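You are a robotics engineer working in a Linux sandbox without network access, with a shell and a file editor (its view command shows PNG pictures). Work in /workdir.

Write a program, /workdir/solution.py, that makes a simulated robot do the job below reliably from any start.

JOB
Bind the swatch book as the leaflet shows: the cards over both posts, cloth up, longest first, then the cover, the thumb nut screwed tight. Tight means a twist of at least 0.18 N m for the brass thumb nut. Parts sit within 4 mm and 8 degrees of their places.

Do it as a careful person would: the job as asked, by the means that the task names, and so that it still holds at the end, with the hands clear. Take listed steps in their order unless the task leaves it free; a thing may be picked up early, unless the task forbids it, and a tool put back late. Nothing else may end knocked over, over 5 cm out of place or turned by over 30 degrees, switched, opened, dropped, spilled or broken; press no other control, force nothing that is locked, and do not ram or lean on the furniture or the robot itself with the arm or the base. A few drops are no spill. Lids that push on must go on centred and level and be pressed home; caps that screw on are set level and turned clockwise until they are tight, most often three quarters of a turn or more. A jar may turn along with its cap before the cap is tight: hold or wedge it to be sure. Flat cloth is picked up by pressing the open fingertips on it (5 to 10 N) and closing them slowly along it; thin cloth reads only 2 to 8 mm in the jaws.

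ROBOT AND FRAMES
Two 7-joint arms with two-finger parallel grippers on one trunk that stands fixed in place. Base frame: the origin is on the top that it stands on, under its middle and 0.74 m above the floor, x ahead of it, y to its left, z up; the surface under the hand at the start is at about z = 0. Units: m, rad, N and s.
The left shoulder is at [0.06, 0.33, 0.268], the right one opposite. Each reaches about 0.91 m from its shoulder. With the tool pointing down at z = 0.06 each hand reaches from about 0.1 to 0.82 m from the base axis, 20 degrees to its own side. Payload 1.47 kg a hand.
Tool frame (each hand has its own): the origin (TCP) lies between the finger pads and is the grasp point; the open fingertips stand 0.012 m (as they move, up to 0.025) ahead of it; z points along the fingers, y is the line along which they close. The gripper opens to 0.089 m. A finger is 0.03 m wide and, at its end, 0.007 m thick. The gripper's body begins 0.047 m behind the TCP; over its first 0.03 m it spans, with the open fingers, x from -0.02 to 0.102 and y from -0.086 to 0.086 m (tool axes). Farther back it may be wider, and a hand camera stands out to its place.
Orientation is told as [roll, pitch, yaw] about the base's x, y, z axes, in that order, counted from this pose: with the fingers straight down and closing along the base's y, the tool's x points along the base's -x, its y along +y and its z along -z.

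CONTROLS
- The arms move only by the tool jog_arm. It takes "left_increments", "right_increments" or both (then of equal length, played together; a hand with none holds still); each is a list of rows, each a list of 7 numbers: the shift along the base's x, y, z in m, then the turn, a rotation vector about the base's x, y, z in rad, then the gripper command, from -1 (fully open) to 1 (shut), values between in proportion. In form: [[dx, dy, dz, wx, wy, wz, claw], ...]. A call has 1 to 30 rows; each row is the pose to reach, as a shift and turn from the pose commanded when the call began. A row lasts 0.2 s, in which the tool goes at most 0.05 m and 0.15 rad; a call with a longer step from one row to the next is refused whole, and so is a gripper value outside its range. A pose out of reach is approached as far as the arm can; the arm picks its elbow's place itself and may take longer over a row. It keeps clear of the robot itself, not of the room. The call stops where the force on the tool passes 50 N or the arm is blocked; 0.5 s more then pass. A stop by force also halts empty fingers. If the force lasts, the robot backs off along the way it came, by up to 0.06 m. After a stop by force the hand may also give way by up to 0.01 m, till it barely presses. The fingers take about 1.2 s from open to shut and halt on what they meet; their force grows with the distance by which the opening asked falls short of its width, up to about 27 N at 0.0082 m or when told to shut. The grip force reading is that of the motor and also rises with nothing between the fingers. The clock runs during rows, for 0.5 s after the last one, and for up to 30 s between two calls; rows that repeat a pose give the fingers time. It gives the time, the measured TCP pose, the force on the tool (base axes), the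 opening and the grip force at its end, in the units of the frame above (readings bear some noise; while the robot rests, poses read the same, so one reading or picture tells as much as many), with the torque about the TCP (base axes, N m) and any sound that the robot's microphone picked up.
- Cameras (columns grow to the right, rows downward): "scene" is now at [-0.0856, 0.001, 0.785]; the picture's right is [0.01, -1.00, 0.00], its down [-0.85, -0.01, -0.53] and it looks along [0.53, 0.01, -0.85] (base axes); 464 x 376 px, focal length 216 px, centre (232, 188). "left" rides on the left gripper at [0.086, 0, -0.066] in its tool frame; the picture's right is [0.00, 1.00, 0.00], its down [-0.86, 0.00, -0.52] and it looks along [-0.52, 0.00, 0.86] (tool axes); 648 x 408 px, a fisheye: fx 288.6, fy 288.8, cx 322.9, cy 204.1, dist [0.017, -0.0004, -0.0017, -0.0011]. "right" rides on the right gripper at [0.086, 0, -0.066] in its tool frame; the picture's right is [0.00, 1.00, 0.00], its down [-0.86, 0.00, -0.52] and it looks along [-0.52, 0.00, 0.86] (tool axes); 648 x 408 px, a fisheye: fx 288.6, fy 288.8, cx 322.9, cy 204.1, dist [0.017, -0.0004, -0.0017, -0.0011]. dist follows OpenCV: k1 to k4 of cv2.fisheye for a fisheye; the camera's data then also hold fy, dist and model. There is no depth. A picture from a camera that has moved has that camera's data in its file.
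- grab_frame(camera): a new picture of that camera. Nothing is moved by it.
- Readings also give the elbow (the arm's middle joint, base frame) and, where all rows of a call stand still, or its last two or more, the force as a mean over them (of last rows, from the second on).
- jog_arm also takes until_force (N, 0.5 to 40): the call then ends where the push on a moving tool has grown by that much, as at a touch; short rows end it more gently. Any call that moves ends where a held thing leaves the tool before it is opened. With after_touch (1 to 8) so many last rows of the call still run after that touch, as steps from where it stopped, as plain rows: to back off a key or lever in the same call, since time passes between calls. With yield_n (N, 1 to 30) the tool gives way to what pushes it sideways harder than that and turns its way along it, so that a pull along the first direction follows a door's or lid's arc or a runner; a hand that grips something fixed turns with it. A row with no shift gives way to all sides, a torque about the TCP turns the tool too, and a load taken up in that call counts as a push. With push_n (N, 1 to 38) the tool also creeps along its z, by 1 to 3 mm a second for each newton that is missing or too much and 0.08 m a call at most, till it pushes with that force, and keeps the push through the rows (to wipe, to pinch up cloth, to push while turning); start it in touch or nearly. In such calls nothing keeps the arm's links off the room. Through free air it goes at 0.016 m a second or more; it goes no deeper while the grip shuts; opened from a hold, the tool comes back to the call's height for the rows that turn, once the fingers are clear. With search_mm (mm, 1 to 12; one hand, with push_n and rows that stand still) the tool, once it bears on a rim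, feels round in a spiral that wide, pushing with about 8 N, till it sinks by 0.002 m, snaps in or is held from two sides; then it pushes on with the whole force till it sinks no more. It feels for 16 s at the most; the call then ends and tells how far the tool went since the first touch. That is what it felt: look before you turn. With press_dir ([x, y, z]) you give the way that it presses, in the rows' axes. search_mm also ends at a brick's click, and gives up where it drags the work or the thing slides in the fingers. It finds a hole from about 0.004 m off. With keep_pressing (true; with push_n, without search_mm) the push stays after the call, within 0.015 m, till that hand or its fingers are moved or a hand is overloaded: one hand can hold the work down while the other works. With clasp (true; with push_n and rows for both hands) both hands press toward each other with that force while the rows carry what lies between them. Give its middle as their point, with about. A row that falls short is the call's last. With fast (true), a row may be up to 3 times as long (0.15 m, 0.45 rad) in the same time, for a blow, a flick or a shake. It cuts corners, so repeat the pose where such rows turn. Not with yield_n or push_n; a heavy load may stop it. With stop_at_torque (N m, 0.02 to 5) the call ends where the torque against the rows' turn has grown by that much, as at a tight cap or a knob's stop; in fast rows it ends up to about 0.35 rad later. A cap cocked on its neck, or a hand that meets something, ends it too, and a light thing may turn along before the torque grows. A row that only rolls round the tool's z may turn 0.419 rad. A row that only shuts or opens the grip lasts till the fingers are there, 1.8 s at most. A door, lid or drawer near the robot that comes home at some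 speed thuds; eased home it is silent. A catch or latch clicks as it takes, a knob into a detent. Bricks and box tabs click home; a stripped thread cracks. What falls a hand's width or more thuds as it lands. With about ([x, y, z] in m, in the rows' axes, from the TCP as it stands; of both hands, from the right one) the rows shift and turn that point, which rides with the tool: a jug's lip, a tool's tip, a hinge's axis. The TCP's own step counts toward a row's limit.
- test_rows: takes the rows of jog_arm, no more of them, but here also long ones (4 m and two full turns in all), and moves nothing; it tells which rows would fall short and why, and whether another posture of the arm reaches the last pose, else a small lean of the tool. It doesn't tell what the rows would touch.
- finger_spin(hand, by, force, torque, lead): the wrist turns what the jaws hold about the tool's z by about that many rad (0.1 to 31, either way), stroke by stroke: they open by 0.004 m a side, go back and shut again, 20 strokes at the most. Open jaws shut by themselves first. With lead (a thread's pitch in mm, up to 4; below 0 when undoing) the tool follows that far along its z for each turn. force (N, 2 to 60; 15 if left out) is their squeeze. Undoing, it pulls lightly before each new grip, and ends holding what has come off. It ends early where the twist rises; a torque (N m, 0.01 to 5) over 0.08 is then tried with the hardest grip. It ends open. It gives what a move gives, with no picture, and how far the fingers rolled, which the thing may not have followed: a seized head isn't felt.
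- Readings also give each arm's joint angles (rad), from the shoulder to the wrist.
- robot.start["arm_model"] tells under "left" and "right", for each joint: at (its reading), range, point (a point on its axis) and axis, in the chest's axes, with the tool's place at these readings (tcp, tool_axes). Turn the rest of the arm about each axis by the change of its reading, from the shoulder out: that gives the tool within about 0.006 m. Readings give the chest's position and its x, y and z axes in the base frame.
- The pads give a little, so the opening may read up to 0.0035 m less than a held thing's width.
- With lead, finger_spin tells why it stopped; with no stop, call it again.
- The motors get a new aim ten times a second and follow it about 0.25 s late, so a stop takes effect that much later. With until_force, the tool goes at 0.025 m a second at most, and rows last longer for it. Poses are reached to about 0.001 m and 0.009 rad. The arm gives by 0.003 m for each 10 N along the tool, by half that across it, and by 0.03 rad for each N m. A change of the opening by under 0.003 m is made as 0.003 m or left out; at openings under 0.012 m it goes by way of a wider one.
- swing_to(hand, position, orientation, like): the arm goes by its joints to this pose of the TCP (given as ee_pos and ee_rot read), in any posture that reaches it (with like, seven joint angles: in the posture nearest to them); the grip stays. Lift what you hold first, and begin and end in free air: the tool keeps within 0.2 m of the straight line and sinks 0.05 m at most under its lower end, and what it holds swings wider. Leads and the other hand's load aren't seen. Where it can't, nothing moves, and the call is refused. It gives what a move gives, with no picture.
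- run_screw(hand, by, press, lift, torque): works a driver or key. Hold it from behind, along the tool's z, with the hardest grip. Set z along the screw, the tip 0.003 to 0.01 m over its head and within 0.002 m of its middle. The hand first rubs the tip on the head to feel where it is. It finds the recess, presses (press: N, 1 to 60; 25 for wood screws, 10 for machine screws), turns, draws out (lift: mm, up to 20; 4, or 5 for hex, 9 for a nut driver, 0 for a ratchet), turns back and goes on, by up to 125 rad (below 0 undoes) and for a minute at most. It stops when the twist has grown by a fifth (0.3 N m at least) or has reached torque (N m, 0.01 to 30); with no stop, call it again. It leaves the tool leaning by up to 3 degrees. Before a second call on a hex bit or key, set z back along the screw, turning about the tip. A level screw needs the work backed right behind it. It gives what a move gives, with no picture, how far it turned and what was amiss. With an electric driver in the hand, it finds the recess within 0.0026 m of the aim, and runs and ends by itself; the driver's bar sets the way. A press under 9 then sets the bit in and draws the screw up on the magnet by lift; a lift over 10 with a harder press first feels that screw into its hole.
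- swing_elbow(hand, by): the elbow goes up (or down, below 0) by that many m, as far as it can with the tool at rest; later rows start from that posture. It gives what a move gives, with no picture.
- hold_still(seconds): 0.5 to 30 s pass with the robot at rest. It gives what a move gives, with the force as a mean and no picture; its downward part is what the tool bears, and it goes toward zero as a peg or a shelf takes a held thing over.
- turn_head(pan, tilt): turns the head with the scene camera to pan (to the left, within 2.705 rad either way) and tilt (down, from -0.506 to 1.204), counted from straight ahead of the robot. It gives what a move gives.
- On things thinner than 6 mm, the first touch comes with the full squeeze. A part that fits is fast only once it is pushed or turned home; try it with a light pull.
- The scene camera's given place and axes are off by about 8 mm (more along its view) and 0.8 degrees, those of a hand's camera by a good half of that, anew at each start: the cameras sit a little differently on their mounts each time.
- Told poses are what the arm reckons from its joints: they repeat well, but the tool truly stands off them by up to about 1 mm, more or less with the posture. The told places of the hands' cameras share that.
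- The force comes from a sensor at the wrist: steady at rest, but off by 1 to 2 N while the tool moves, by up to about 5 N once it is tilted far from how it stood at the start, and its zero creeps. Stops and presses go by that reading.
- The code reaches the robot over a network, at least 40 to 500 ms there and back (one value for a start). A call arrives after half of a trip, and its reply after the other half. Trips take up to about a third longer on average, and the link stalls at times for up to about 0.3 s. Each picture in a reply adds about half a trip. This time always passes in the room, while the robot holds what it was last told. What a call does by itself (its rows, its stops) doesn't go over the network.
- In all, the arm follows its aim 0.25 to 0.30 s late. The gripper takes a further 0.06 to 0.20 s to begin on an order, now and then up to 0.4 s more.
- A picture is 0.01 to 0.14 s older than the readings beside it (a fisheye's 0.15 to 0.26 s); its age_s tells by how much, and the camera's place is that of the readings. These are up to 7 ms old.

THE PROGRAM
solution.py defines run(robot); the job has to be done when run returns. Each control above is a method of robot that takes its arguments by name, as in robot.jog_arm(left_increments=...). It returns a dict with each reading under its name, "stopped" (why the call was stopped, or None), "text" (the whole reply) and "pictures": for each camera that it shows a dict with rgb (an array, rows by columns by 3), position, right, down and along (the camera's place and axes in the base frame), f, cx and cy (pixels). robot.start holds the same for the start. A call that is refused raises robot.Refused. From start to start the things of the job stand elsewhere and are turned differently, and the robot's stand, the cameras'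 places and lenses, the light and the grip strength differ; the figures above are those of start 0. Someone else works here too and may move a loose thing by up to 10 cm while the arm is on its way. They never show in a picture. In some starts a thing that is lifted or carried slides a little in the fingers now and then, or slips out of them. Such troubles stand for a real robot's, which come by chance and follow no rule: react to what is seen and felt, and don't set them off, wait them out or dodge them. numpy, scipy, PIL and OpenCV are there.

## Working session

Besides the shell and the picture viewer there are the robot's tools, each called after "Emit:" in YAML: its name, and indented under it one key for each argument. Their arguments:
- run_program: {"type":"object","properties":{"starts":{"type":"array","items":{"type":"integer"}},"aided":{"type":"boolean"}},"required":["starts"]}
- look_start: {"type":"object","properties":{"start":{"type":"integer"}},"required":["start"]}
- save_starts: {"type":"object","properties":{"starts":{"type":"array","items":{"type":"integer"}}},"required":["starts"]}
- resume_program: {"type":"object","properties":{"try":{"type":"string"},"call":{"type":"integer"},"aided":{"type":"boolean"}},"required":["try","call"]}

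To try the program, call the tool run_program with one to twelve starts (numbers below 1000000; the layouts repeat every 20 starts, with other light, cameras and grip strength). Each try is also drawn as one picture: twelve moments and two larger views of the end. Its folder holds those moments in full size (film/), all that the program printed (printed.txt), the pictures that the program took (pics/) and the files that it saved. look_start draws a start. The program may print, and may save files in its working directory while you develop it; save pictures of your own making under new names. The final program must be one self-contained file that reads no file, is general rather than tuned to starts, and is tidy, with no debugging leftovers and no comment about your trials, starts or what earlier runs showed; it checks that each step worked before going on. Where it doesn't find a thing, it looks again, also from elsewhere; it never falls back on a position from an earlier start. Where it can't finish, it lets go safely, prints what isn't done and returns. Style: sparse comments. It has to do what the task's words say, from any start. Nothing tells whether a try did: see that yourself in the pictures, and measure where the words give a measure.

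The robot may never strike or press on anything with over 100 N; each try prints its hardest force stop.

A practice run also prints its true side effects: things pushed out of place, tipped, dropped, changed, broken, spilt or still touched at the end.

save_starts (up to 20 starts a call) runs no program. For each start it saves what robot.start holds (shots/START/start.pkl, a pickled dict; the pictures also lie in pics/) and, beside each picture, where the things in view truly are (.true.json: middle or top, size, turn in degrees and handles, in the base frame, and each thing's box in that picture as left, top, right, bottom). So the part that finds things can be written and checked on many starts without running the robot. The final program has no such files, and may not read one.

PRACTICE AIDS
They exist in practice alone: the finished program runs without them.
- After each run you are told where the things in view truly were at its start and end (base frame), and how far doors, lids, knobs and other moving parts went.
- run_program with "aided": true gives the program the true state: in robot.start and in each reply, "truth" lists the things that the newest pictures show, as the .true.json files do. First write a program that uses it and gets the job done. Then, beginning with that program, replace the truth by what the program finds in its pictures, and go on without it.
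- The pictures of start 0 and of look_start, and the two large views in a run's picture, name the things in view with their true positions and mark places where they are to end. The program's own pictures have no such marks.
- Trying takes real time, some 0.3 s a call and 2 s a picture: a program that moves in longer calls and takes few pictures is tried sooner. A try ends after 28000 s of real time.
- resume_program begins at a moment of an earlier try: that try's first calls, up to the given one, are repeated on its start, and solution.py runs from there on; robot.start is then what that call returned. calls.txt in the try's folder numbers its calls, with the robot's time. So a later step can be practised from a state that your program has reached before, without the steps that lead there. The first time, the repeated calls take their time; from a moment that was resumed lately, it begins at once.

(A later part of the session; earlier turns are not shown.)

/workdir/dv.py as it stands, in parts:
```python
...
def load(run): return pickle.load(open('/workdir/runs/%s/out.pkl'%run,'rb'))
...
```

Emit:
run_program:
  starts: [34,35,36,37,38,39,44,45,46,47]

```text
start 34: the program ran to its end; ended at 654 s after 375 calls; force stops 0; side effects: none; picture: runs/025_start34/film.png
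truly, at the start (base frame, m): green swatch card middle [0.282, 0.185, 0.038], turned -90.0 degrees; orange swatch card middle [0.383, -0.09, 0.038], turned -90.0 degrees; cream swatch card middle [0.389, 0.355, 0.038], turned -90.0 degrees; blue swatch card middle [0.265, 0.27, 0.038], turned -90.0 degrees; yellow swatch card middle [0.4, -0.005, 0.038], turned -90.0 degrees; purple swatch card middle [0.405, 0.27, 0.038], turned -90.0 degrees; teal swatch card middle [0.249, -0.005, 0.038], turned -90.0 degrees; red swatch card middle [0.243, 0.355, 0.038], turned -90.0 degrees; pink swatch card middle [0.422, 0.185, 0.038], turned -90.0 degrees; black book cover middle [0.232, -0.09, 0.04], turned -90.0 degrees; brass thumb nut middle [0.31, -0.175, 0.035], turned -90.0 degrees; swatch book leaflet middle [0.595, 0.065, 0.133], turned -91.0 degrees; swatch book back middle [0.33, 0.09, 0.061], turned -90.0 degrees; swatch work board middle [0.33, 0.09, 0.018], turned -90.0 degrees; teal t-shirt middle [0.478, 0.604, 0.036], its own corners (two of the hem, then the upper outer ends) [[0.469, 0.622, 0.025], [0.463, 0.601, 0.005], [0.538, 0.585, 0.005], [0.373, 0.58, 0.012]], the middle of its top edge [0.474, 0.542, 0.005], 19% lying open; sample basket middle [0.47, 0.6, 0.03], turned -90.0 degrees
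truly, at the end (base frame, m): green swatch card middle [0.282, 0.182, 0.038], turned -91.0 degrees; orange swatch card middle [0.384, -0.09, 0.038], turned -90.0 degrees; cream swatch card middle [0.389, 0.355, 0.038], turned -90.0 degrees; blue swatch card middle [0.266, 0.27, 0.038], turned -90.0 degrees; yellow swatch card middle [0.4, -0.005, 0.038], turned -90.0 degrees; purple swatch card middle [0.406, 0.27, 0.038], turned -90.0 degrees; teal swatch card middle [0.249, -0.005, 0.038], turned -90.0 degrees; red swatch card middle [0.244, 0.355, 0.038], turned -90.0 degrees; pink swatch card middle [0.422, 0.185, 0.038], turned -90.0 degrees; black book cover middle [0.232, -0.09, 0.04], turned -90.0 degrees; brass thumb nut middle [0.31, -0.175, 0.035], turned -90.0 degrees; teal t-shirt middle [0.478, 0.604, 0.036], its own corners (two of the hem, then the upper outer ends) [[0.469, 0.622, 0.025], [0.463, 0.601, 0.005], [0.538, 0.585, 0.005], [0.373, 0.58, 0.012]], the middle of its top edge [0.474, 0.542, 0.005], 19% lying open; sample basket middle [0.47, 0.6, 0.03], turned -90.0 degrees; checked neckerchief middle [0.492, -0.419, 0.021], its own corners [[0.464, -0.456, 0.001], [0.391, -0.37, 0.004], [0.465, -0.356, 0.025], [0.62, -0.507, 0.001]], 26% lying open; swatch book back middle [0.33, 0.09, 0.061], turned -90.0 degrees; swatch work board middle [0.33, 0.09, 0.018], turned -90.0 degrees
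Stopped: the 150 mm card would not go on. Not done: the 150 mm card, the 140 mm card, the 130 mm card, the 117 mm card, the 106 mm card, the 94 mm card, the 85 mm card, the 73 mm card, the 66 mm card, the cover, the thumb nut.

start 35: the program ran to its end; ended at 711 s after 426 calls; force stops 0; side effects: none; picture: runs/025_start35/film.png
truly, at the start (base frame, m): green swatch card middle [0.332, 0.085, 0.038], turned -90.0 degrees; orange swatch card middle [0.434, -0.19, 0.038], turned -90.0 degrees; cream swatch card middle [0.439, 0.255, 0.038], turned -90.0 degrees; blue swatch card middle [0.315, 0.17, 0.038], turned -90.0 degrees; yellow swatch card middle [0.45, -0.105, 0.038], turned -90.0 degrees; purple swatch card middle [0.455, 0.17, 0.038], turned -90.0 degrees; teal swatch card middle [0.299, -0.105, 0.038], turned -90.0 degrees; red swatch card middle [0.293, 0.255, 0.038], turned -90.0 degrees; pink swatch card middle [0.472, 0.085, 0.038], turned -90.0 degrees; black book cover middle [0.282, -0.19, 0.04], turned -90.0 degrees; brass thumb nut middle [0.36, -0.275, 0.035], turned -90.0 degrees; swatch book back middle [0.38, -0.01, 0.061], turned -90.0 degrees; swatch work board middle [0.38, -0.01, 0.018], turned -90.0 degrees; swatch book leaflet middle [0.635, 0.015, 0.133], turned -92.0 degrees; checked neckerchief middle [0.542, -0.518, 0.021], its own corners [[0.514, -0.556, 0.001], [0.441, -0.469, 0.004], [0.515, -0.456, 0.025], [0.67, -0.607, 0.001]], 26% lying open
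truly, at the end (base frame, m): green swatch card middle [0.38, -0.009, 0.039], turned -90.0 degrees; orange swatch card middle [0.386, -0.009, 0.043], turned -90.0 degrees; cream swatch card middle [0.391, -0.01, 0.047], turned -90.0 degrees; blue swatch card middle [0.396, -0.01, 0.051], turned -90.0 degrees; yellow swatch card middle [0.402, -0.01, 0.055], turned -90.0 degrees; purple swatch card middle [0.408, -0.01, 0.059], turned -90.0 degrees; teal swatch card middle [0.414, -0.01, 0.063], turned -90.0 degrees; red swatch card middle [0.418, -0.011, 0.067], turned -90.0 degrees; pink swatch card middle [0.425, -0.01, 0.071], turned -90.0 degrees; black book cover middle [0.43, -0.01, 0.077], turned -90.0 degrees; brass thumb nut middle [0.44, -0.01, 0.088], turned -132.0 degrees; teal t-shirt middle [0.527, 0.504, 0.036], its own corners (two of the hem, then the upper outer ends) [[0.519, 0.522, 0.025], [0.513, 0.502, 0.005], [0.588, 0.485, 0.005], [0.423, 0.48, 0.012]], the middle of its top edge [0.524, 0.442, 0.005], 19% lying open; sample basket middle [0.52, 0.5, 0.03], turned -90.0 degrees; checked neckerchief middle [0.542, -0.518, 0.021], its own corners [[0.514, -0.556, 0.001], [0.441, -0.469, 0.004], [0.515, -0.456, 0.025], [0.67, -0.607, 0.001]], 26% lying open; swatch book back middle [0.38, -0.01, 0.061], turned -90.0 degrees; swatch work board middle [0.38, -0.01, 0.018], turned -90.0 degrees
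the 151 mm card is on
the 139 mm card is on
the 130 mm card is on
the 118 mm card is on
the 106 mm card is on
the 95 mm card is on
the 85 mm card is on
the 74 mm card is on
the 66 mm card is on
the cover is on
the thumb nut is tightened with 0.27 N m
the thumb nut is on

start 36: the program ran to its end; ended at 668 s after 426 calls; force stops 0; side effects: none; picture: runs/025_start36/film.png
truly, at the start (base frame, m): green swatch card middle [0.332, 0.085, 0.038], turned -90.0 degrees; orange swatch card middle [0.434, -0.19, 0.038], turned -90.0 degrees; cream swatch card middle [0.439, 0.255, 0.038], turned -90.0 degrees; blue swatch card middle [0.315, 0.17, 0.038], turned -90.0 degrees; yellow swatch card middle [0.45, -0.105, 0.038], turned -90.0 degrees; purple swatch card middle [0.455, 0.17, 0.038], turned -90.0 degrees; teal swatch card middle [0.299, -0.105, 0.038], turned -90.0 degrees; red swatch card middle [0.293, 0.255, 0.038], turned -90.0 degrees; pink swatch card middle [0.472, 0.085, 0.038], turned -90.0 degrees; black book cover middle [0.282, -0.19, 0.04], turned -90.0 degrees; brass thumb nut middle [0.36, -0.275, 0.035], turned -90.0 degrees; swatch book back middle [0.38, -0.01, 0.061], turned -90.0 degrees; swatch work board middle [0.38, -0.01, 0.018], turned -90.0 degrees; swatch book leaflet middle [0.641, -0.086, 0.133], turned -90.0 degrees
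truly, at the end (base frame, m): green swatch card middle [0.38, -0.009, 0.039], turned -91.0 degrees; orange swatch card middle [0.385, -0.009, 0.043], turned -91.0 degrees; cream swatch card middle [0.39, -0.009, 0.047], turned -91.0 degrees; blue swatch card middle [0.396, -0.009, 0.051], turned -91.0 degrees; yellow swatch card middle [0.401, -0.009, 0.055], turned -91.0 degrees; purple swatch card middle [0.407, -0.009, 0.059], turned -91.0 degrees; teal swatch card middle [0.413, -0.01, 0.063], turned -91.0 degrees; red swatch card middle [0.418, -0.01, 0.067], turned -91.0 degrees; pink swatch card middle [0.423, -0.01, 0.071], turned -91.0 degrees; black book cover middle [0.429, -0.01, 0.077], turned -91.0 degrees; brass thumb nut middle [0.44, -0.01, 0.088], turned -130.0 degrees; teal t-shirt middle [0.527, 0.504, 0.036], its own corners (two of the hem, then the upper outer ends) [[0.519, 0.522, 0.025], [0.513, 0.502, 0.005], [0.588, 0.485, 0.005], [0.423, 0.48, 0.012]], the middle of its top edge [0.524, 0.442, 0.005], 19% lying open; sample basket middle [0.52, 0.5, 0.03], turned -90.0 degrees; checked neckerchief middle [0.542, -0.518, 0.021], its own corners [[0.514, -0.556, 0.001], [0.441, -0.469, 0.004], [0.515, -0.456, 0.025], [0.67, -0.607, 0.001]], 26% lying open; swatch book back middle [0.38, -0.01, 0.061], turned -90.0 degrees; swatch work board middle [0.38, -0.01, 0.018], turned -90.0 degrees
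the 151 mm card is on
the 139 mm card is on
the 131 mm card is on
the 118 mm card is on
the 106 mm card is on
the 96 mm card is on
the 85 mm card is on
the 74 mm card is on
the 66 mm card is on
the cover is on
the thumb nut is tightened with 0.26 N m
the thumb nut is on

start 37: the program ran to its end; ended at 678 s after 422 calls; force stops 0; side effects: none; picture: runs/025_start37/film.png
truly, at the start (base frame, m): green swatch card middle [0.332, 0.085, 0.038], turned -90.0 degrees; orange swatch card middle [0.434, -0.19, 0.038], turned -90.0 degrees; cream swatch card middle [0.439, 0.255, 0.038], turned -90.0 degrees; blue swatch card middle [0.315, 0.17, 0.038], turned -90.0 degrees; yellow swatch card middle [0.45, -0.105, 0.038], turned -90.0 degrees; purple swatch card middle [0.455, 0.17, 0.038], turned -90.0 degrees; teal swatch card middle [0.299, -0.105, 0.038], turned -90.0 degrees; red swatch card middle [0.293, 0.255, 0.038], turned -90.0 degrees; pink swatch card middle [0.472, 0.085, 0.038], turned -90.0 degrees; black book cover middle [0.282, -0.19, 0.04], turned -90.0 degrees; brass thumb nut middle [0.36, -0.275, 0.035], turned -90.0 degrees; swatch book back middle [0.38, -0.01, 0.061], turned -90.0 degrees; swatch work board middle [0.38, -0.01, 0.018], turned -90.0 degrees; swatch book leaflet middle [0.632, 0.005, 0.133], turned -89.0 degrees
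truly, at the end (base frame, m): green swatch card middle [0.38, -0.01, 0.039], turned -91.0 degrees; orange swatch card middle [0.386, -0.01, 0.043], turned -91.0 degrees; cream swatch card middle [0.391, -0.01, 0.047], turned -91.0 degrees; blue swatch card middle [0.396, -0.01, 0.051], turned -91.0 degrees; yellow swatch card middle [0.402, -0.01, 0.055], turned -91.0 degrees; purple swatch card middle [0.408, -0.01, 0.059], turned -91.0 degrees; teal swatch card middle [0.413, -0.01, 0.063], turned -91.0 degrees; red swatch card middle [0.419, -0.01, 0.067], turned -91.0 degrees; pink swatch card middle [0.423, -0.011, 0.071], turned -91.0 degrees; black book cover middle [0.429, -0.011, 0.077], turned -91.0 degrees; brass thumb nut middle [0.44, -0.01, 0.088], turned -130.0 degrees; teal t-shirt middle [0.527, 0.504, 0.036], its own corners (two of the hem, then the upper outer ends) [[0.519, 0.522, 0.025], [0.513, 0.502, 0.005], [0.588, 0.485, 0.005], [0.423, 0.48, 0.012]], the middle of its top edge [0.524, 0.442, 0.005], 19% lying open; sample basket middle [0.52, 0.5, 0.03], turned -90.0 degrees; checked neckerchief middle [0.542, -0.518, 0.021], its own corners [[0.514, -0.556, 0.001], [0.441, -0.469, 0.004], [0.515, -0.456, 0.025], [0.67, -0.607, 0.001]], 26% lying open; swatch book back middle [0.38, -0.01, 0.061], turned -90.0 degrees; swatch work board middle [0.38, -0.01, 0.018], turned -90.0 degrees
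the 151 mm card is on
the 140 mm card is on
the 131 mm card is on
the 118 mm card is on
the 107 mm card is on
the 96 mm card is on
the 85 mm card is on
the 74 mm card is on
the 66 mm card is on
the cover is on
the thumb nut is tightened with 0.25 N m
the thumb nut is on

start 38: the program ran to its end; ended at 677 s after 425 calls; force stops 0; side effects: none; picture: runs/025_start38/film.png
truly, at the start (base frame, m): green swatch card middle [0.332, 0.085, 0.038], turned -90.0 degrees; orange swatch card middle [0.434, -0.19, 0.038], turned -90.0 degrees; cream swatch card middle [0.439, 0.255, 0.038], turned -90.0 degrees; blue swatch card middle [0.315, 0.17, 0.038], turned -90.0 degrees; yellow swatch card middle [0.45, -0.105, 0.038], turned -90.0 degrees; purple swatch card middle [0.455, 0.17, 0.038], turned -90.0 degrees; teal swatch card middle [0.299, -0.105, 0.038], turned -90.0 degrees; red swatch card middle [0.293, 0.255, 0.038], turned -90.0 degrees; pink swatch card middle [0.472, 0.085, 0.038], turned -90.0 degrees; black book cover middle [0.282, -0.19, 0.04], turned -90.0 degrees; brass thumb nut middle [0.36, -0.275, 0.035], turned -90.0 degrees; swatch book back middle [0.38, -0.01, 0.061], turned -90.0 degrees; swatch work board middle [0.38, -0.01, 0.018], turned -90.0 degrees; swatch book leaflet middle [0.641, -0.045, 0.133], turned -92.0 degrees; teal t-shirt middle [0.527, 0.504, 0.036], its own corners (two of the hem, then the upper outer ends) [[0.519, 0.522, 0.025], [0.513, 0.502, 0.005], [0.588, 0.485, 0.005], [0.423, 0.48, 0.012]], the middle of its top edge [0.524, 0.442, 0.005], 19% lying open; sample basket middle [0.52, 0.5, 0.03], turned -90.0 degrees
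truly, at the end (base frame, m): green swatch card middle [0.38, -0.009, 0.039], turned -90.0 degrees; orange swatch card middle [0.385, -0.009, 0.043], turned -90.0 degrees; cream swatch card middle [0.391, -0.009, 0.047], turned -90.0 degrees; blue swatch card middle [0.396, -0.009, 0.051], turned -90.0 degrees; yellow swatch card middle [0.402, -0.009, 0.055], turned -90.0 degrees; purple swatch card middle [0.407, -0.009, 0.059], turned -90.0 degrees; teal swatch card middle [0.413, -0.009, 0.063], turned -90.0 degrees; red swatch card middle [0.418, -0.009, 0.067], turned -90.0 degrees; pink swatch card middle [0.423, -0.009, 0.071], turned -90.0 degrees; black book cover middle [0.429, -0.009, 0.077], turned -90.0 degrees; brass thumb nut middle [0.44, -0.009, 0.088], turned -129.0 degrees; teal t-shirt middle [0.527, 0.504, 0.036], its own corners (two of the hem, then the upper outer ends) [[0.519, 0.522, 0.025], [0.513, 0.502, 0.005], [0.588, 0.485, 0.005], [0.423, 0.48, 0.012]], the middle of its top edge [0.524, 0.442, 0.005], 19% lying open; sample basket middle [0.52, 0.5, 0.03], turned -90.0 degrees; checked neckerchief middle [0.542, -0.518, 0.021], its own corners [[0.514, -0.556, 0.001], [0.441, -0.469, 0.004], [0.515, -0.456, 0.025], [0.67, -0.607, 0.001]], 26% lying open; swatch book back middle [0.38, -0.009, 0.061], turned -90.0 degrees; swatch work board middle [0.38, -0.01, 0.018], turned -90.0 degrees
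the 151 mm card is on
the 140 mm card is on
the 131 mm card is on
the 118 mm card is on
the 106 mm card is on
the 95 mm card is on
the 85 mm card is on
the 73 mm card is on
the 66 mm card is on
the cover is on
the thumb nut is tightened with 0.25 N m
the thumb nut is on

start 39: the program ran to its end; ended at 2282 s after 910 calls; force stops 0; side effects: none; picture: runs/025_start39/film.png
truly, at the start (base frame, m): green swatch card middle [0.282, 0.135, 0.038], turned -90.0 degrees; orange swatch card middle [0.384, -0.14, 0.038], turned -90.0 degrees; cream swatch card middle [0.389, 0.305, 0.038], turned -90.0 degrees; blue swatch card middle [0.265, 0.22, 0.038], turned -90.0 degrees; yellow swatch card middle [0.4, -0.055, 0.038], turned -90.0 degrees; purple swatch card middle [0.405, 0.22, 0.038], turned -90.0 degrees; teal swatch card middle [0.249, -0.055, 0.038], turned -90.0 degrees; red swatch card middle [0.243, 0.305, 0.038], turned -90.0 degrees; pink swatch card middle [0.422, 0.135, 0.038], turned -90.0 degrees; black book cover middle [0.232, -0.14, 0.04], turned -90.0 degrees; brass thumb nut middle [0.31, -0.225, 0.035], turned -90.0 degrees; swatch book leaflet middle [0.589, 0.073, 0.133], turned -90.0 degrees; swatch book back middle [0.33, 0.04, 0.061], turned -90.0 degrees; swatch work board middle [0.33, 0.04, 0.018], turned -90.0 degrees
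truly, at the end (base frame, m): green swatch card middle [0.283, 0.134, 0.038], turned -90.0 degrees; orange swatch card middle [0.384, -0.14, 0.038], turned -90.0 degrees; cream swatch card middle [0.389, 0.305, 0.038], turned -90.0 degrees; blue swatch card middle [0.266, 0.22, 0.038], turned -90.0 degrees; yellow swatch card middle [0.401, -0.055, 0.038], turned -90.0 degrees; purple swatch card middle [0.406, 0.22, 0.038], turned -90.0 degrees; teal swatch card middle [0.25, -0.055, 0.038], turned -90.0 degrees; red swatch card middle [0.244, 0.305, 0.038], turned -90.0 degrees; pink swatch card middle [0.422, 0.135, 0.038], turned -90.0 degrees; black book cover middle [0.233, -0.14, 0.04], turned -90.0 degrees; brass thumb nut middle [0.311, -0.225, 0.035], turned -90.0 degrees; teal t-shirt middle [0.477, 0.554, 0.036], its own corners (two of the hem, then the upper outer ends) [[0.469, 0.572, 0.025], [0.463, 0.552, 0.005], [0.538, 0.535, 0.005], [0.373, 0.53, 0.012]], the middle of its top edge [0.474, 0.492, 0.005], 19% lying open; sample basket middle [0.47, 0.55, 0.03], turned -90.0 degrees; checked neckerchief middle [0.492, -0.468, 0.021], its own corners [[0.464, -0.506, 0.001], [0.391, -0.419, 0.004], [0.465, -0.406, 0.025], [0.62, -0.557, 0.001]], 26% lying open; swatch book back middle [0.33, 0.04, 0.061], turned -90.0 degrees; swatch work board middle [0.331, 0.04, 0.018], turned -90.0 degrees
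Stopped: the 151 mm card would not go on. Not done: the 151 mm card, the 138 mm card, the 132 mm card, the 118 mm card, the 106 mm card, the 96 mm card, the 84 mm card, the 74 mm card, the 66 mm card, the cover, the thumb nut.

start 44: the program ran to its end; ended at 881 s after 448 calls; force stops 0; side effects: none; picture: runs/025_start44/film.png
truly, at the start (base frame, m): green swatch card middle [0.332, 0.085, 0.038], turned -90.0 degrees; orange swatch card middle [0.433, -0.19, 0.038], turned -90.0 degrees; cream swatch card middle [0.439, 0.255, 0.038], turned -90.0 degrees; blue swatch card middle [0.315, 0.17, 0.038], turned -90.0 degrees; yellow swatch card middle [0.45, -0.105, 0.038], turned -90.0 degrees; purple swatch card middle [0.455, 0.17, 0.038], turned -90.0 degrees; teal swatch card middle [0.299, -0.105, 0.038], turned -90.0 degrees; red swatch card middle [0.293, 0.255, 0.038], turned -90.0 degrees; pink swatch card middle [0.472, 0.085, 0.038], turned -90.0 degrees; black book cover middle [0.282, -0.19, 0.04], turned -90.0 degrees; brass thumb nut middle [0.36, -0.275, 0.035], turned -90.0 degrees; swatch book back middle [0.38, -0.01, 0.061], turned -90.0 degrees; swatch work board middle [0.38, -0.01, 0.018], turned -90.0 degrees; swatch book leaflet middle [0.642, 0.006, 0.133], turned -91.0 degrees
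truly, at the end (base frame, m): green swatch card middle [0.38, -0.01, 0.039], turned -90.0 degrees; orange swatch card middle [0.386, -0.01, 0.043], turned -90.0 degrees; cream swatch card middle [0.391, -0.01, 0.047], turned -90.0 degrees; blue swatch card middle [0.397, -0.01, 0.051], turned -90.0 degrees; yellow swatch card middle [0.402, -0.01, 0.055], turned -90.0 degrees; purple swatch card middle [0.407, -0.01, 0.059], turned -90.0 degrees; teal swatch card middle [0.413, -0.01, 0.063], turned -90.0 degrees; red swatch card middle [0.419, -0.01, 0.067], turned -91.0 degrees; pink swatch card middle [0.424, -0.01, 0.071], turned -91.0 degrees; black book cover middle [0.43, -0.01, 0.077], turned -91.0 degrees; brass thumb nut middle [0.44, -0.01, 0.088], turned -146.0 degrees; teal t-shirt middle [0.528, 0.504, 0.036], its own corners (two of the hem, then the upper outer ends) [[0.519, 0.522, 0.025], [0.513, 0.501, 0.005], [0.588, 0.485, 0.005], [0.423, 0.48, 0.012]], the middle of its top edge [0.524, 0.442, 0.005], 19% lying open; sample basket middle [0.52, 0.5, 0.03], turned -90.0 degrees; checked neckerchief middle [0.542, -0.519, 0.021], its own corners [[0.514, -0.556, 0.001], [0.441, -0.47, 0.004], [0.515, -0.456, 0.025], [0.67, -0.607, 0.001]], 26% lying open; swatch book back middle [0.38, -0.01, 0.061], turned -90.0 degrees; swatch work board middle [0.38, -0.01, 0.018], turned -90.0 degrees
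the 151 mm card is on
the 139 mm card is on
the 131 mm card is on
the 118 mm card is on
the 107 mm card is on
the 96 mm card is on
the 85 mm card is on
the 74 mm card is on
the 66 mm card is on
the cover is on
the thumb nut is tightened with 0.23 N m
the thumb nut is on

start 45: the program ran to its end; ended at 663 s after 416 calls; force stops 0; side effects: none; picture: runs/025_start45/film.png
truly, at the start (base frame, m): green swatch card middle [0.332, 0.085, 0.038], turned -90.0 degrees; orange swatch card middle [0.434, -0.19, 0.038], turned -90.0 degrees; cream swatch card middle [0.439, 0.255, 0.038], turned -90.0 degrees; blue swatch card middle [0.315, 0.17, 0.038], turned -90.0 degrees; yellow swatch card middle [0.45, -0.105, 0.038], turned -90.0 degrees; purple swatch card middle [0.455, 0.17, 0.038], turned -90.0 degrees; teal swatch card middle [0.299, -0.105, 0.038], turned -90.0 degrees; red swatch card middle [0.293, 0.255, 0.038], turned -90.0 degrees; pink swatch card middle [0.472, 0.085, 0.038], turned -90.0 degrees; black book cover middle [0.282, -0.19, 0.04], turned -90.0 degrees; brass thumb nut middle [0.36, -0.275, 0.035], turned -90.0 degrees; swatch book back middle [0.38, -0.01, 0.061], turned -90.0 degrees; swatch work board middle [0.38, -0.01, 0.018], turned -90.0 degrees; swatch book leaflet middle [0.639, -0.005, 0.133], turned -88.0 degrees
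truly, at the end (base frame, m): green swatch card middle [0.381, -0.01, 0.039], turned -91.0 degrees; orange swatch card middle [0.386, -0.01, 0.043], turned -91.0 degrees; cream swatch card middle [0.392, -0.009, 0.047], turned -91.0 degrees; blue swatch card middle [0.397, -0.01, 0.051], turned -91.0 degrees; yellow swatch card middle [0.402, -0.01, 0.055], turned -91.0 degrees; purple swatch card middle [0.408, -0.01, 0.059], turned -91.0 degrees; teal swatch card middle [0.413, -0.01, 0.063], turned -91.0 degrees; red swatch card middle [0.418, -0.01, 0.067], turned -91.0 degrees; pink swatch card middle [0.424, -0.01, 0.071], turned -91.0 degrees; black book cover middle [0.43, -0.01, 0.077], turned -91.0 degrees; brass thumb nut middle [0.44, -0.01, 0.088], turned -125.0 degrees; teal t-shirt middle [0.527, 0.504, 0.036], its own corners (two of the hem, then the upper outer ends) [[0.519, 0.522, 0.025], [0.513, 0.502, 0.005], [0.588, 0.485, 0.005], [0.423, 0.48, 0.012]], the middle of its top edge [0.524, 0.442, 0.005], 19% lying open; sample basket middle [0.52, 0.5, 0.03], turned -90.0 degrees; checked neckerchief middle [0.542, -0.518, 0.021], its own corners [[0.514, -0.556, 0.001], [0.441, -0.469, 0.004], [0.515, -0.456, 0.025], [0.67, -0.607, 0.001]], 26% lying open; swatch book back middle [0.38, -0.01, 0.061], turned -90.0 degrees; swatch work board middle [0.38, -0.01, 0.018], turned -90.0 degrees
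the 151 mm card is on
the 140 mm card is on
the 132 mm card is on
the 118 mm card is on
the 107 mm card is on
the 96 mm card is on
the 85 mm card is on
the 74 mm card is on
the 66 mm card is on
the cover is on
the thumb nut is tightened with 0.25 N m
the thumb nut is on

start 46: the program ran to its end; ended at 701 s after 430 calls; force stops 0; side effects: none; picture: runs/025_start46/film.png
truly, at the start (base frame, m): green swatch card middle [0.332, 0.135, 0.038], turned -90.0 degrees; orange swatch card middle [0.433, -0.14, 0.038], turned -90.0 degrees; cream swatch card middle [0.439, 0.305, 0.038], turned -90.0 degrees; blue swatch card middle [0.315, 0.22, 0.038], turned -90.0 degrees; yellow swatch card middle [0.45, -0.055, 0.038], turned -90.0 degrees; purple swatch card middle [0.455, 0.22, 0.038], turned -90.0 degrees; teal swatch card middle [0.299, -0.055, 0.038], turned -90.0 degrees; red swatch card middle [0.293, 0.305, 0.038], turned -90.0 degrees; pink swatch card middle [0.472, 0.135, 0.038], turned -90.0 degrees; black book cover middle [0.282, -0.14, 0.04], turned -90.0 degrees; brass thumb nut middle [0.36, -0.225, 0.035], turned -90.0 degrees; swatch book back middle [0.38, 0.04, 0.061], turned -90.0 degrees; swatch work board middle [0.38, 0.04, 0.018], turned -90.0 degrees; swatch book leaflet middle [0.632, 0.016, 0.133], turned -88.0 degrees
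truly, at the end (base frame, m): green swatch card middle [0.379, 0.04, 0.039], turned -90.0 degrees; orange swatch card middle [0.384, 0.04, 0.043], turned -90.0 degrees; cream swatch card middle [0.391, 0.04, 0.047], turned -90.0 degrees; blue swatch card middle [0.396, 0.04, 0.051], turned -90.0 degrees; yellow swatch card middle [0.401, 0.04, 0.055], turned -90.0 degrees; purple swatch card middle [0.406, 0.04, 0.059], turned -91.0 degrees; teal swatch card middle [0.412, 0.04, 0.063], turned -91.0 degrees; red swatch card middle [0.418, 0.04, 0.067], turned -91.0 degrees; pink swatch card middle [0.424, 0.04, 0.071], turned -91.0 degrees; black book cover middle [0.429, 0.04, 0.077], turned -91.0 degrees; brass thumb nut middle [0.44, 0.04, 0.088], turned -133.0 degrees; teal t-shirt middle [0.528, 0.554, 0.036], its own corners (two of the hem, then the upper outer ends) [[0.519, 0.572, 0.025], [0.513, 0.551, 0.005], [0.588, 0.535, 0.005], [0.423, 0.53, 0.012]], the middle of its top edge [0.524, 0.492, 0.005], 19% lying open; sample basket middle [0.52, 0.55, 0.03], turned -90.0 degrees; checked neckerchief middle [0.542, -0.469, 0.021], its own corners [[0.514, -0.506, 0.001], [0.441, -0.42, 0.004], [0.515, -0.406, 0.025], [0.67, -0.557, 0.001]], 26% lying open; swatch book back middle [0.38, 0.04, 0.061], turned -90.0 degrees; swatch work board middle [0.38, 0.04, 0.018], turned -90.0 degrees
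the 151 mm card is on
the 139 mm card is on
the 132 mm card is on
the 117 mm card is on
the 106 mm card is on
the 95 mm card is on
the 84 mm card is on
the 73 mm card is on
the 66 mm card is on
the cover is on
the thumb nut is tightened with 0.27 N m
the thumb nut is on

start 47: the program ran to its end; ended at 795 s after 424 calls; force stops 0; side effects: none; picture: runs/025_start47/film.png
truly, at the start (base frame, m): green swatch card middle [0.332, 0.085, 0.038], turned -90.0 degrees; orange swatch card middle [0.433, -0.19, 0.038], turned -90.0 degrees; cream swatch card middle [0.439, 0.255, 0.038], turned -90.0 degrees; blue swatch card middle [0.315, 0.17, 0.038], turned -90.0 degrees; yellow swatch card middle [0.45, -0.105, 0.038], turned -90.0 degrees; purple swatch card middle [0.455, 0.17, 0.038], turned -90.0 degrees; teal swatch card middle [0.299, -0.105, 0.038], turned -90.0 degrees; red swatch card middle [0.293, 0.255, 0.038], turned -90.0 degrees; pink swatch card middle [0.472, 0.085, 0.038], turned -90.0 degrees; black book cover middle [0.282, -0.19, 0.04], turned -90.0 degrees; brass thumb nut middle [0.36, -0.275, 0.035], turned -90.0 degrees; swatch book back middle [0.38, -0.01, 0.061], turned -90.0 degrees; swatch work board middle [0.38, -0.01, 0.018], turned -90.0 degrees; swatch book leaflet middle [0.644, 0.004, 0.133], turned -88.0 degrees
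truly, at the end (base frame, m): green swatch card middle [0.381, -0.01, 0.039], turned -90.0 degrees; orange swatch card middle [0.386, -0.01, 0.043], turned -90.0 degrees; cream swatch card middle [0.392, -0.01, 0.047], turned -90.0 degrees; blue swatch card middle [0.397, -0.01, 0.051], turned -90.0 degrees; yellow swatch card middle [0.402, -0.01, 0.055], turned -90.0 degrees; purple swatch card middle [0.408, -0.01, 0.059], turned -90.0 degrees; teal swatch card middle [0.413, -0.01, 0.063], turned -90.0 degrees; red swatch card middle [0.418, -0.01, 0.067], turned -90.0 degrees; pink swatch card middle [0.424, -0.01, 0.071], turned -90.0 degrees; black book cover middle [0.43, -0.01, 0.077], turned -91.0 degrees; brass thumb nut middle [0.44, -0.011, 0.088], turned -130.0 degrees; teal t-shirt middle [0.528, 0.504, 0.036], its own corners (two of the hem, then the upper outer ends) [[0.519, 0.522, 0.025], [0.513, 0.501, 0.005], [0.588, 0.485, 0.005], [0.423, 0.48, 0.012]], the middle of its top edge [0.524, 0.442, 0.005], 19% lying open; sample basket middle [0.52, 0.5, 0.03], turned -90.0 degrees; checked neckerchief middle [0.542, -0.519, 0.021], its own corners [[0.514, -0.556, 0.001], [0.441, -0.47, 0.004], [0.515, -0.456, 0.025], [0.67, -0.607, 0.001]], 26% lying open; swatch book back middle [0.38, -0.01, 0.061], turned -90.0 degrees; swatch work board middle [0.38, -0.01, 0.018], turned -90.0 degrees
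the 150 mm card is on
the 138 mm card is on
the 132 mm card is on
the 117 mm card is on
the 107 mm card is on
the 96 mm card is on
the 84 mm card is on
the 74 mm card is on
the 66 mm card is on
the cover is on
the thumb nut is tightened with 0.27 N m
the thumb nut is on
```

View /workdir/runs/025_start34/film.png

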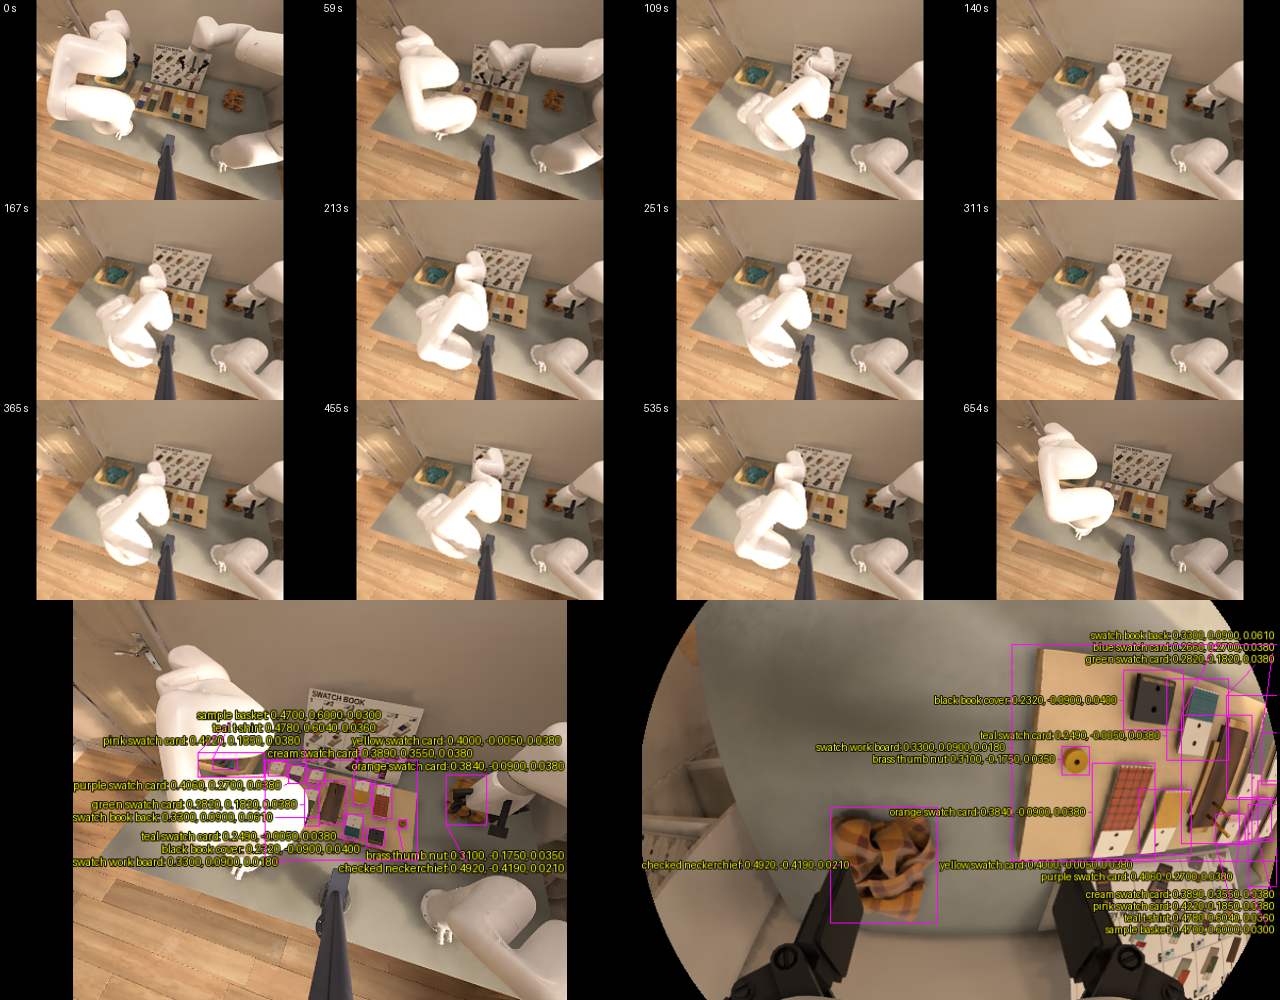

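View /workdir/runs/025_start39/film.png

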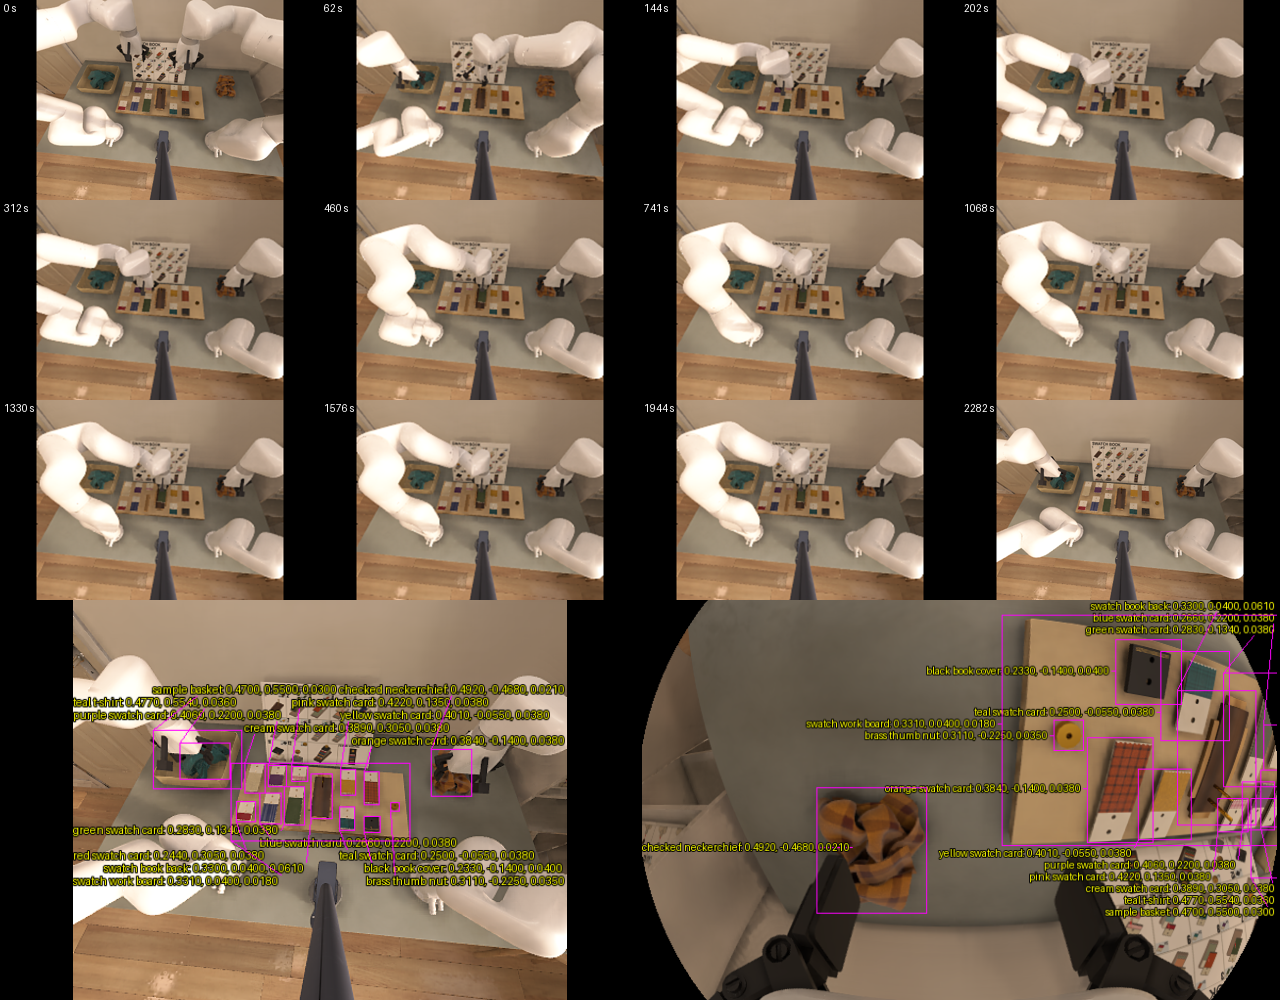

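```bash
cd /workdir && for s in 34 39; do head -130 runs/025_start$s/calls.txt | awk '{printf "%s:%s:%s ", $1,$2,substr($4,1,4)}'; echo; ls runs/025_start$s/pics | grep png | head -50 | tr '\n' ' '; echo; done; cat runs/025_start34/pics/005_left.json; echo; cat dv.py | head -60; ls shots; for s in $(ls shots); do python3 - <<P
import json,glob
for f in sorted(glob.glob('/workdir/shots/$s/pics/*scene*true.json')+glob.glob('/workdir/shots/$s/*scene*true.json')):
    d=json.load(open(f)); d=d if isinstance(d,list) else d.get('things',d)
    print($s,[t.get('middle') for t in d if 'board' in t['name']])
P
done
```

```text
1:0.9:jog_ 2:1.9:jog_ 3:4.0:jog_ 4:7.0:jog_ 5:9.3:jog_ 6:9.5:grab 7:11.4:jog_ 8:11.6:grab 9:13.8:jog_ 10:14.0:grab 11:15.1:jog_ 12:15.3:grab 13:16.4:jog_ 14:16.6:grab 15:17.6:jog_ 16:18.6:jog_ 17:18.8:grab 18:52.0:jog_ 19:54.4:jog_ 20:54.6:grab 21:56.5:jog_ 22:56.6:grab 23:58.9:jog_ 24:59.1:grab 25:62.0:jog_ 26:62.2:grab 27:65.2:jog_ 28:65.4:grab 29:68.3:jog_ 30:68.4:grab 31:101.7:jog_ 32:105.3:jog_ 33:108.8:jog_ 34:109.0:grab 35:110.7:jog_ 36:110.9:grab 37:112.8:jog_ 38:113.0:grab 39:115.1:jog_ 40:115.2:grab 41:117.1:jog_ 42:117.3:grab 43:119.5:jog_ 44:119.7:grab 45:121.6:jog_ 46:121.8:grab 47:123.3:jog_ 48:125.3:jog_ 49:127.2:jog_ 50:127.4:grab 51:132.5:jog_ 52:132.7:grab 53:134.8:grab 54:138.4:jog_ 55:140.0:jog_ 56:142.1:jog_ 57:143.6:jog_ 58:145.0:jog_ 59:147.2:jog_ 60:147.3:grab 61:149.2:jog_ 62:149.4:grab 63:151.3:jog_ 64:151.5:grab 65:153.5:jog_ 66:153.7:grab 67:155.6:jog_ 68:155.8:grab 69:157.8:jog_ 70:158.0:grab 71:159.8:jog_ 72:160.1:grab 73:161.6:jog_ 74:163.7:jog_ 75:164.7:jog_ 76:166.5:jog_ 77:166.7:grab 78:171.7:jog_ 79:171.9:grab 80:174.4:grab 81:177.7:jog_ 82:179.2:jog_ 83:181.0:jog_ 84:182.6:jog_ 85:183.9:jog_ 86:186.1:jog_ 87:186.3:grab 88:188.2:jog_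 89:188.4:grab 90:190.3:jog_ 91:190.6:grab 92:192.7:jog_ 93:192.8:grab 94:195.1:jog_ 95:195.3:grab 96:197.0:jog_ 97:197.2:grab 98:199.3:jog_ 99:199.4:grab 100:201.4:jog_ 101:201.6:grab 102:203.2:jog_ 103:205.4:jog_ 104:206.3:jog_ 105:208.1:jog_ 106:208.2:grab 107:212.8:jog_ 108:212.9:grab 109:215.9:grab 110:219.6:jog_ 111:221.2:jog_ 112:223.2:jog_ 113:224.8:jog_ 114:226.2:jog_ 115:227.7:jog_ 116:228.0:grab 117:229.9:jog_ 118:230.1:grab 119:231.6:jog_ 120:233.8:jog_ 121:234.8:jog_ 122:237.0:jog_ 123:237.2:grab 124:242.3:jog_ 125:242.5:grab 126:245.0:grab 127:249.1:jog_ 128:250.7:jog_ 129:252.7:jog_ 130:254.3:jog_ 
000_left.png 000_right.png 000_scene.png 007_left.png 009_left.png 012_left.png 014_left.png 016_left.png 019_left.png 023_right.png 025_right.png 028_right.png 030_right.png 033_right.png 035_right.png 041_left.png 043_left.png 045_left.png 048_left.png 050_left.png 052_left.png 055_left.png 059_left.png 062_left.png 063_left.png 071_left.png 074_left.png 076_left.png 078_left.png 080_left.png 083_left.png 085_left.png 091_left.png 093_left.png 094_left.png 102_left.png 105_left.png 107_left.png 109_left.png 111_left.png 113_left.png 116_left.png 118_left.png 123_left.png 126_left.png 127_left.png 135_left.png 137_left.png 143_left.png 145_left.png 
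1:2.9:jog_ 2:5.3:jog_ 3:7.5:jog_ 4:7.6:grab 5:9.3:jog_ 6:9.4:grab 7:11.5:jog_ 8:11.6:grab 9:14.2:jog_ 10:14.3:grab 11:17.0:jog_ 12:17.1:grab 13:19.8:jog_ 14:19.9:grab 15:49.3:jog_ 16:52.7:jog_ 17:54.9:jog_ 18:55.0:grab 19:56.7:jog_ 20:56.8:grab 21:58.9:jog_ 22:58.9:grab 23:61.6:jog_ 24:61.7:grab 25:64.4:jog_ 26:64.5:grab 27:67.2:jog_ 28:67.3:grab 29:100.3:jog_ 30:103.8:jog_ 31:107.2:jog_ 32:107.3:grab 33:109.0:jog_ 34:109.0:grab 35:110.8:jog_ 36:110.9:grab 37:112.6:jog_ 38:112.7:grab 39:114.2:jog_ 40:114.3:grab 41:116.2:jog_ 42:116.3:grab 43:118.0:jog_ 44:118.1:grab 45:119.4:jog_ 46:121.2:jog_ 47:123.0:jog_ 48:123.1:grab 49:125.3:jog_ 50:125.3:grab 51:125.5:grab 52:126.8:jog_ 53:128.3:jog_ 54:130.1:jog_ 55:131.5:jog_ 56:132.8:jog_ 57:134.8:jog_ 58:134.9:grab 59:136.6:jog_ 60:136.7:grab 61:138.4:jog_ 62:138.5:grab 63:140.3:jog_ 64:140.4:grab 65:141.8:jog_ 66:141.9:grab 67:143.9:jog_ 68:144.0:grab 69:145.9:jog_ 70:146.1:grab 71:147.4:jog_ 72:149.2:jog_ 73:151.1:jog_ 74:151.2:grab 75:153.3:jog_ 76:153.4:grab 77:153.6:grab 78:154.9:jog_ 79:156.4:jog_ 80:158.3:jog_ 81:159.7:jog_ 82:160.9:jog_ 83:162.9:jog_ 84:163.0:grab 85:164.5:jog_ 86:164.6:grab 87:166.3:jog_ 88:166.4:grab 89:168.2:jog_ 90:168.3:grab 91:169.8:jog_ 92:169.9:grab 93:171.8:jog_ 94:171.9:grab 95:173.7:jog_ 96:173.8:grab 97:175.2:jog_ 98:177.0:jog_ 99:179.3:jog_ 100:179.4:grab 101:181.6:jog_ 102:181.7:grab 103:181.8:grab 104:183.1:jog_ 105:184.6:jog_ 106:186.4:jog_ 107:187.9:jog_ 108:189.1:jog_ 109:191.2:jog_ 110:191.3:grab 111:192.8:jog_ 112:192.9:grab 113:194.6:jog_ 114:194.7:grab 115:196.5:jog_ 116:196.6:grab 117:198.2:jog_ 118:198.3:grab 119:200.3:jog_ 120:200.4:grab 121:202.2:jog_ 122:202.3:grab 123:203.6:jog_ 124:205.5:jog_ 125:207.3:jog_ 126:207.4:grab 127:209.5:jog_ 128:209.6:grab 129:209.8:grab 130:211.1:jog_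 
000_left.png 000_right.png 000_scene.png 005_left.png 007_left.png 010_left.png 012_left.png 015_left.png 017_left.png 023_right.png 025_right.png 027_right.png 030_right.png 032_right.png 035_right.png 041_left.png 043_left.png 045_left.png 047_left.png 050_left.png 052_left.png 054_left.png 059_left.png 061_left.png 062_left.png 070_left.png 073_left.png 075_left.png 077_left.png 079_left.png 082_left.png 084_left.png 088_left.png 091_left.png 092_left.png 100_left.png 102_left.png 104_left.png 106_left.png 108_left.png 111_left.png 113_left.png 117_left.png 120_left.png 121_left.png 129_left.png 131_left.png 133_left.png 135_left.png 137_left.png 

import sys,pickle,time,glob,importlib,numpy as np
from PIL import Image, ImageDraw
src=''.join(open(f).read()+'\n\n' for f in sorted(glob.glob('/workdir/src/[a-y]_*.py')))
exec(compile(src,'sol','exec'),globals())
np.set_printoptions(precision=2,suppress=True,linewidth=200)
_a=np.arcsin(0.5166); TOLD=Pose([-0.0865,0,0.066],np.array([[0,1,0],[np.cos(_a),0,np.sin(_a)],[np.sin(_a),0,-np.cos(_a)]]).T)
def load(run): return pickle.load(open('/workdir/runs/%s/out.pkl'%run,'rb'))
def hand_of(e):
    p=e['pic']; return Pose(p['position'],np.array([p['right'],p['down'],p['along']]).T)*TOLD.inverse()
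def view_of(e,mount=np.zeros(6)): return View(e['pic'],hand_of(e),e['last'][e['side']+'_opening'],mount)
def true_pose(t):
    yaw=np.radians(t['yaw']+90); c=np.array(t['centre'],float); n=t['name']
    if 'nut' in n: return Pose.flat([*c[:2],t['foot_top_z'][1]],0)
    if 'back' in n: return Pose.flat([c[0]+0.06*np.cos(yaw),c[1]+0.06*np.sin(yaw),0.037],yaw)
    P=Pose.flat(c,yaw); return Pose.flat(P([t['size'][1]/2-0.016,0,t['size'][2]/2]),yaw)
def draw(view,items,scale=2,mask=False):
    a=view.picture['rgb'].copy()
    if mask: a[view.clear==0,2]=160
    im=Image.fromarray(a).resize((648*scale,408*scale),Image.BICUBIC); d=ImageDraw.Draw(im)
    for o,p in items:
        for u,v in (view.project(p(o[:,:3]))+0.5)*scale: d.ellipse([u-1,v-1,u+1,v+1],fill=(0,255,0))
    return im
def sheet(ims,out='v/m.png',nc=2):
    w,h=ims[0].size; M=Image.new('RGB',(w*nc,h*((len(ims)+nc-1)//nc)))
    for i,im in enumerate(ims): M.paste(im,(i%nc*w,i//nc*h))
    M.save(out)
def V(e): return View(e['pic'],Pose(*e['hand']),e['opening'],e['mount'])
def P_(p): return '%s|%s'%(p.p*1000,np.degrees(Rotation.from_matrix(p.R).as_rotvec()))
def calib_views(d):
    m={e['side']:e['mount'] for e in d}
    return [View(e['pic'],Pose(*e['hand']),e['opening'],m[e['side']]) for e in d if 'calibrate' in e['tag']]
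class FakeJob(Job):
    def __init__(s,d):
        t=next(e['truth']['swatch book back'] for e in d if 'swatch book back' in e['truth']); s.board=true_pose(t); s.book=Book(s.board); s.parts=[]
    def search_views(s,c): return iter([])
0
1
10
11
12
13
14
15
16
17
18
19
2
3
4
5
6
7
8
9
0 [None]
1 [None]
10 [None]
11 [None]
12 [None]
13 [None]
14 [None]
15 [None]
16 [None]
17 [None]
18 [None]
19 [None]
2 [None]
3 [None]
4 [None]
5 [None]
6 [None]
7 [None]
8 [None]
9 [None]cat: runs/025_start34/pics/005_left.json: No such file or directory
```

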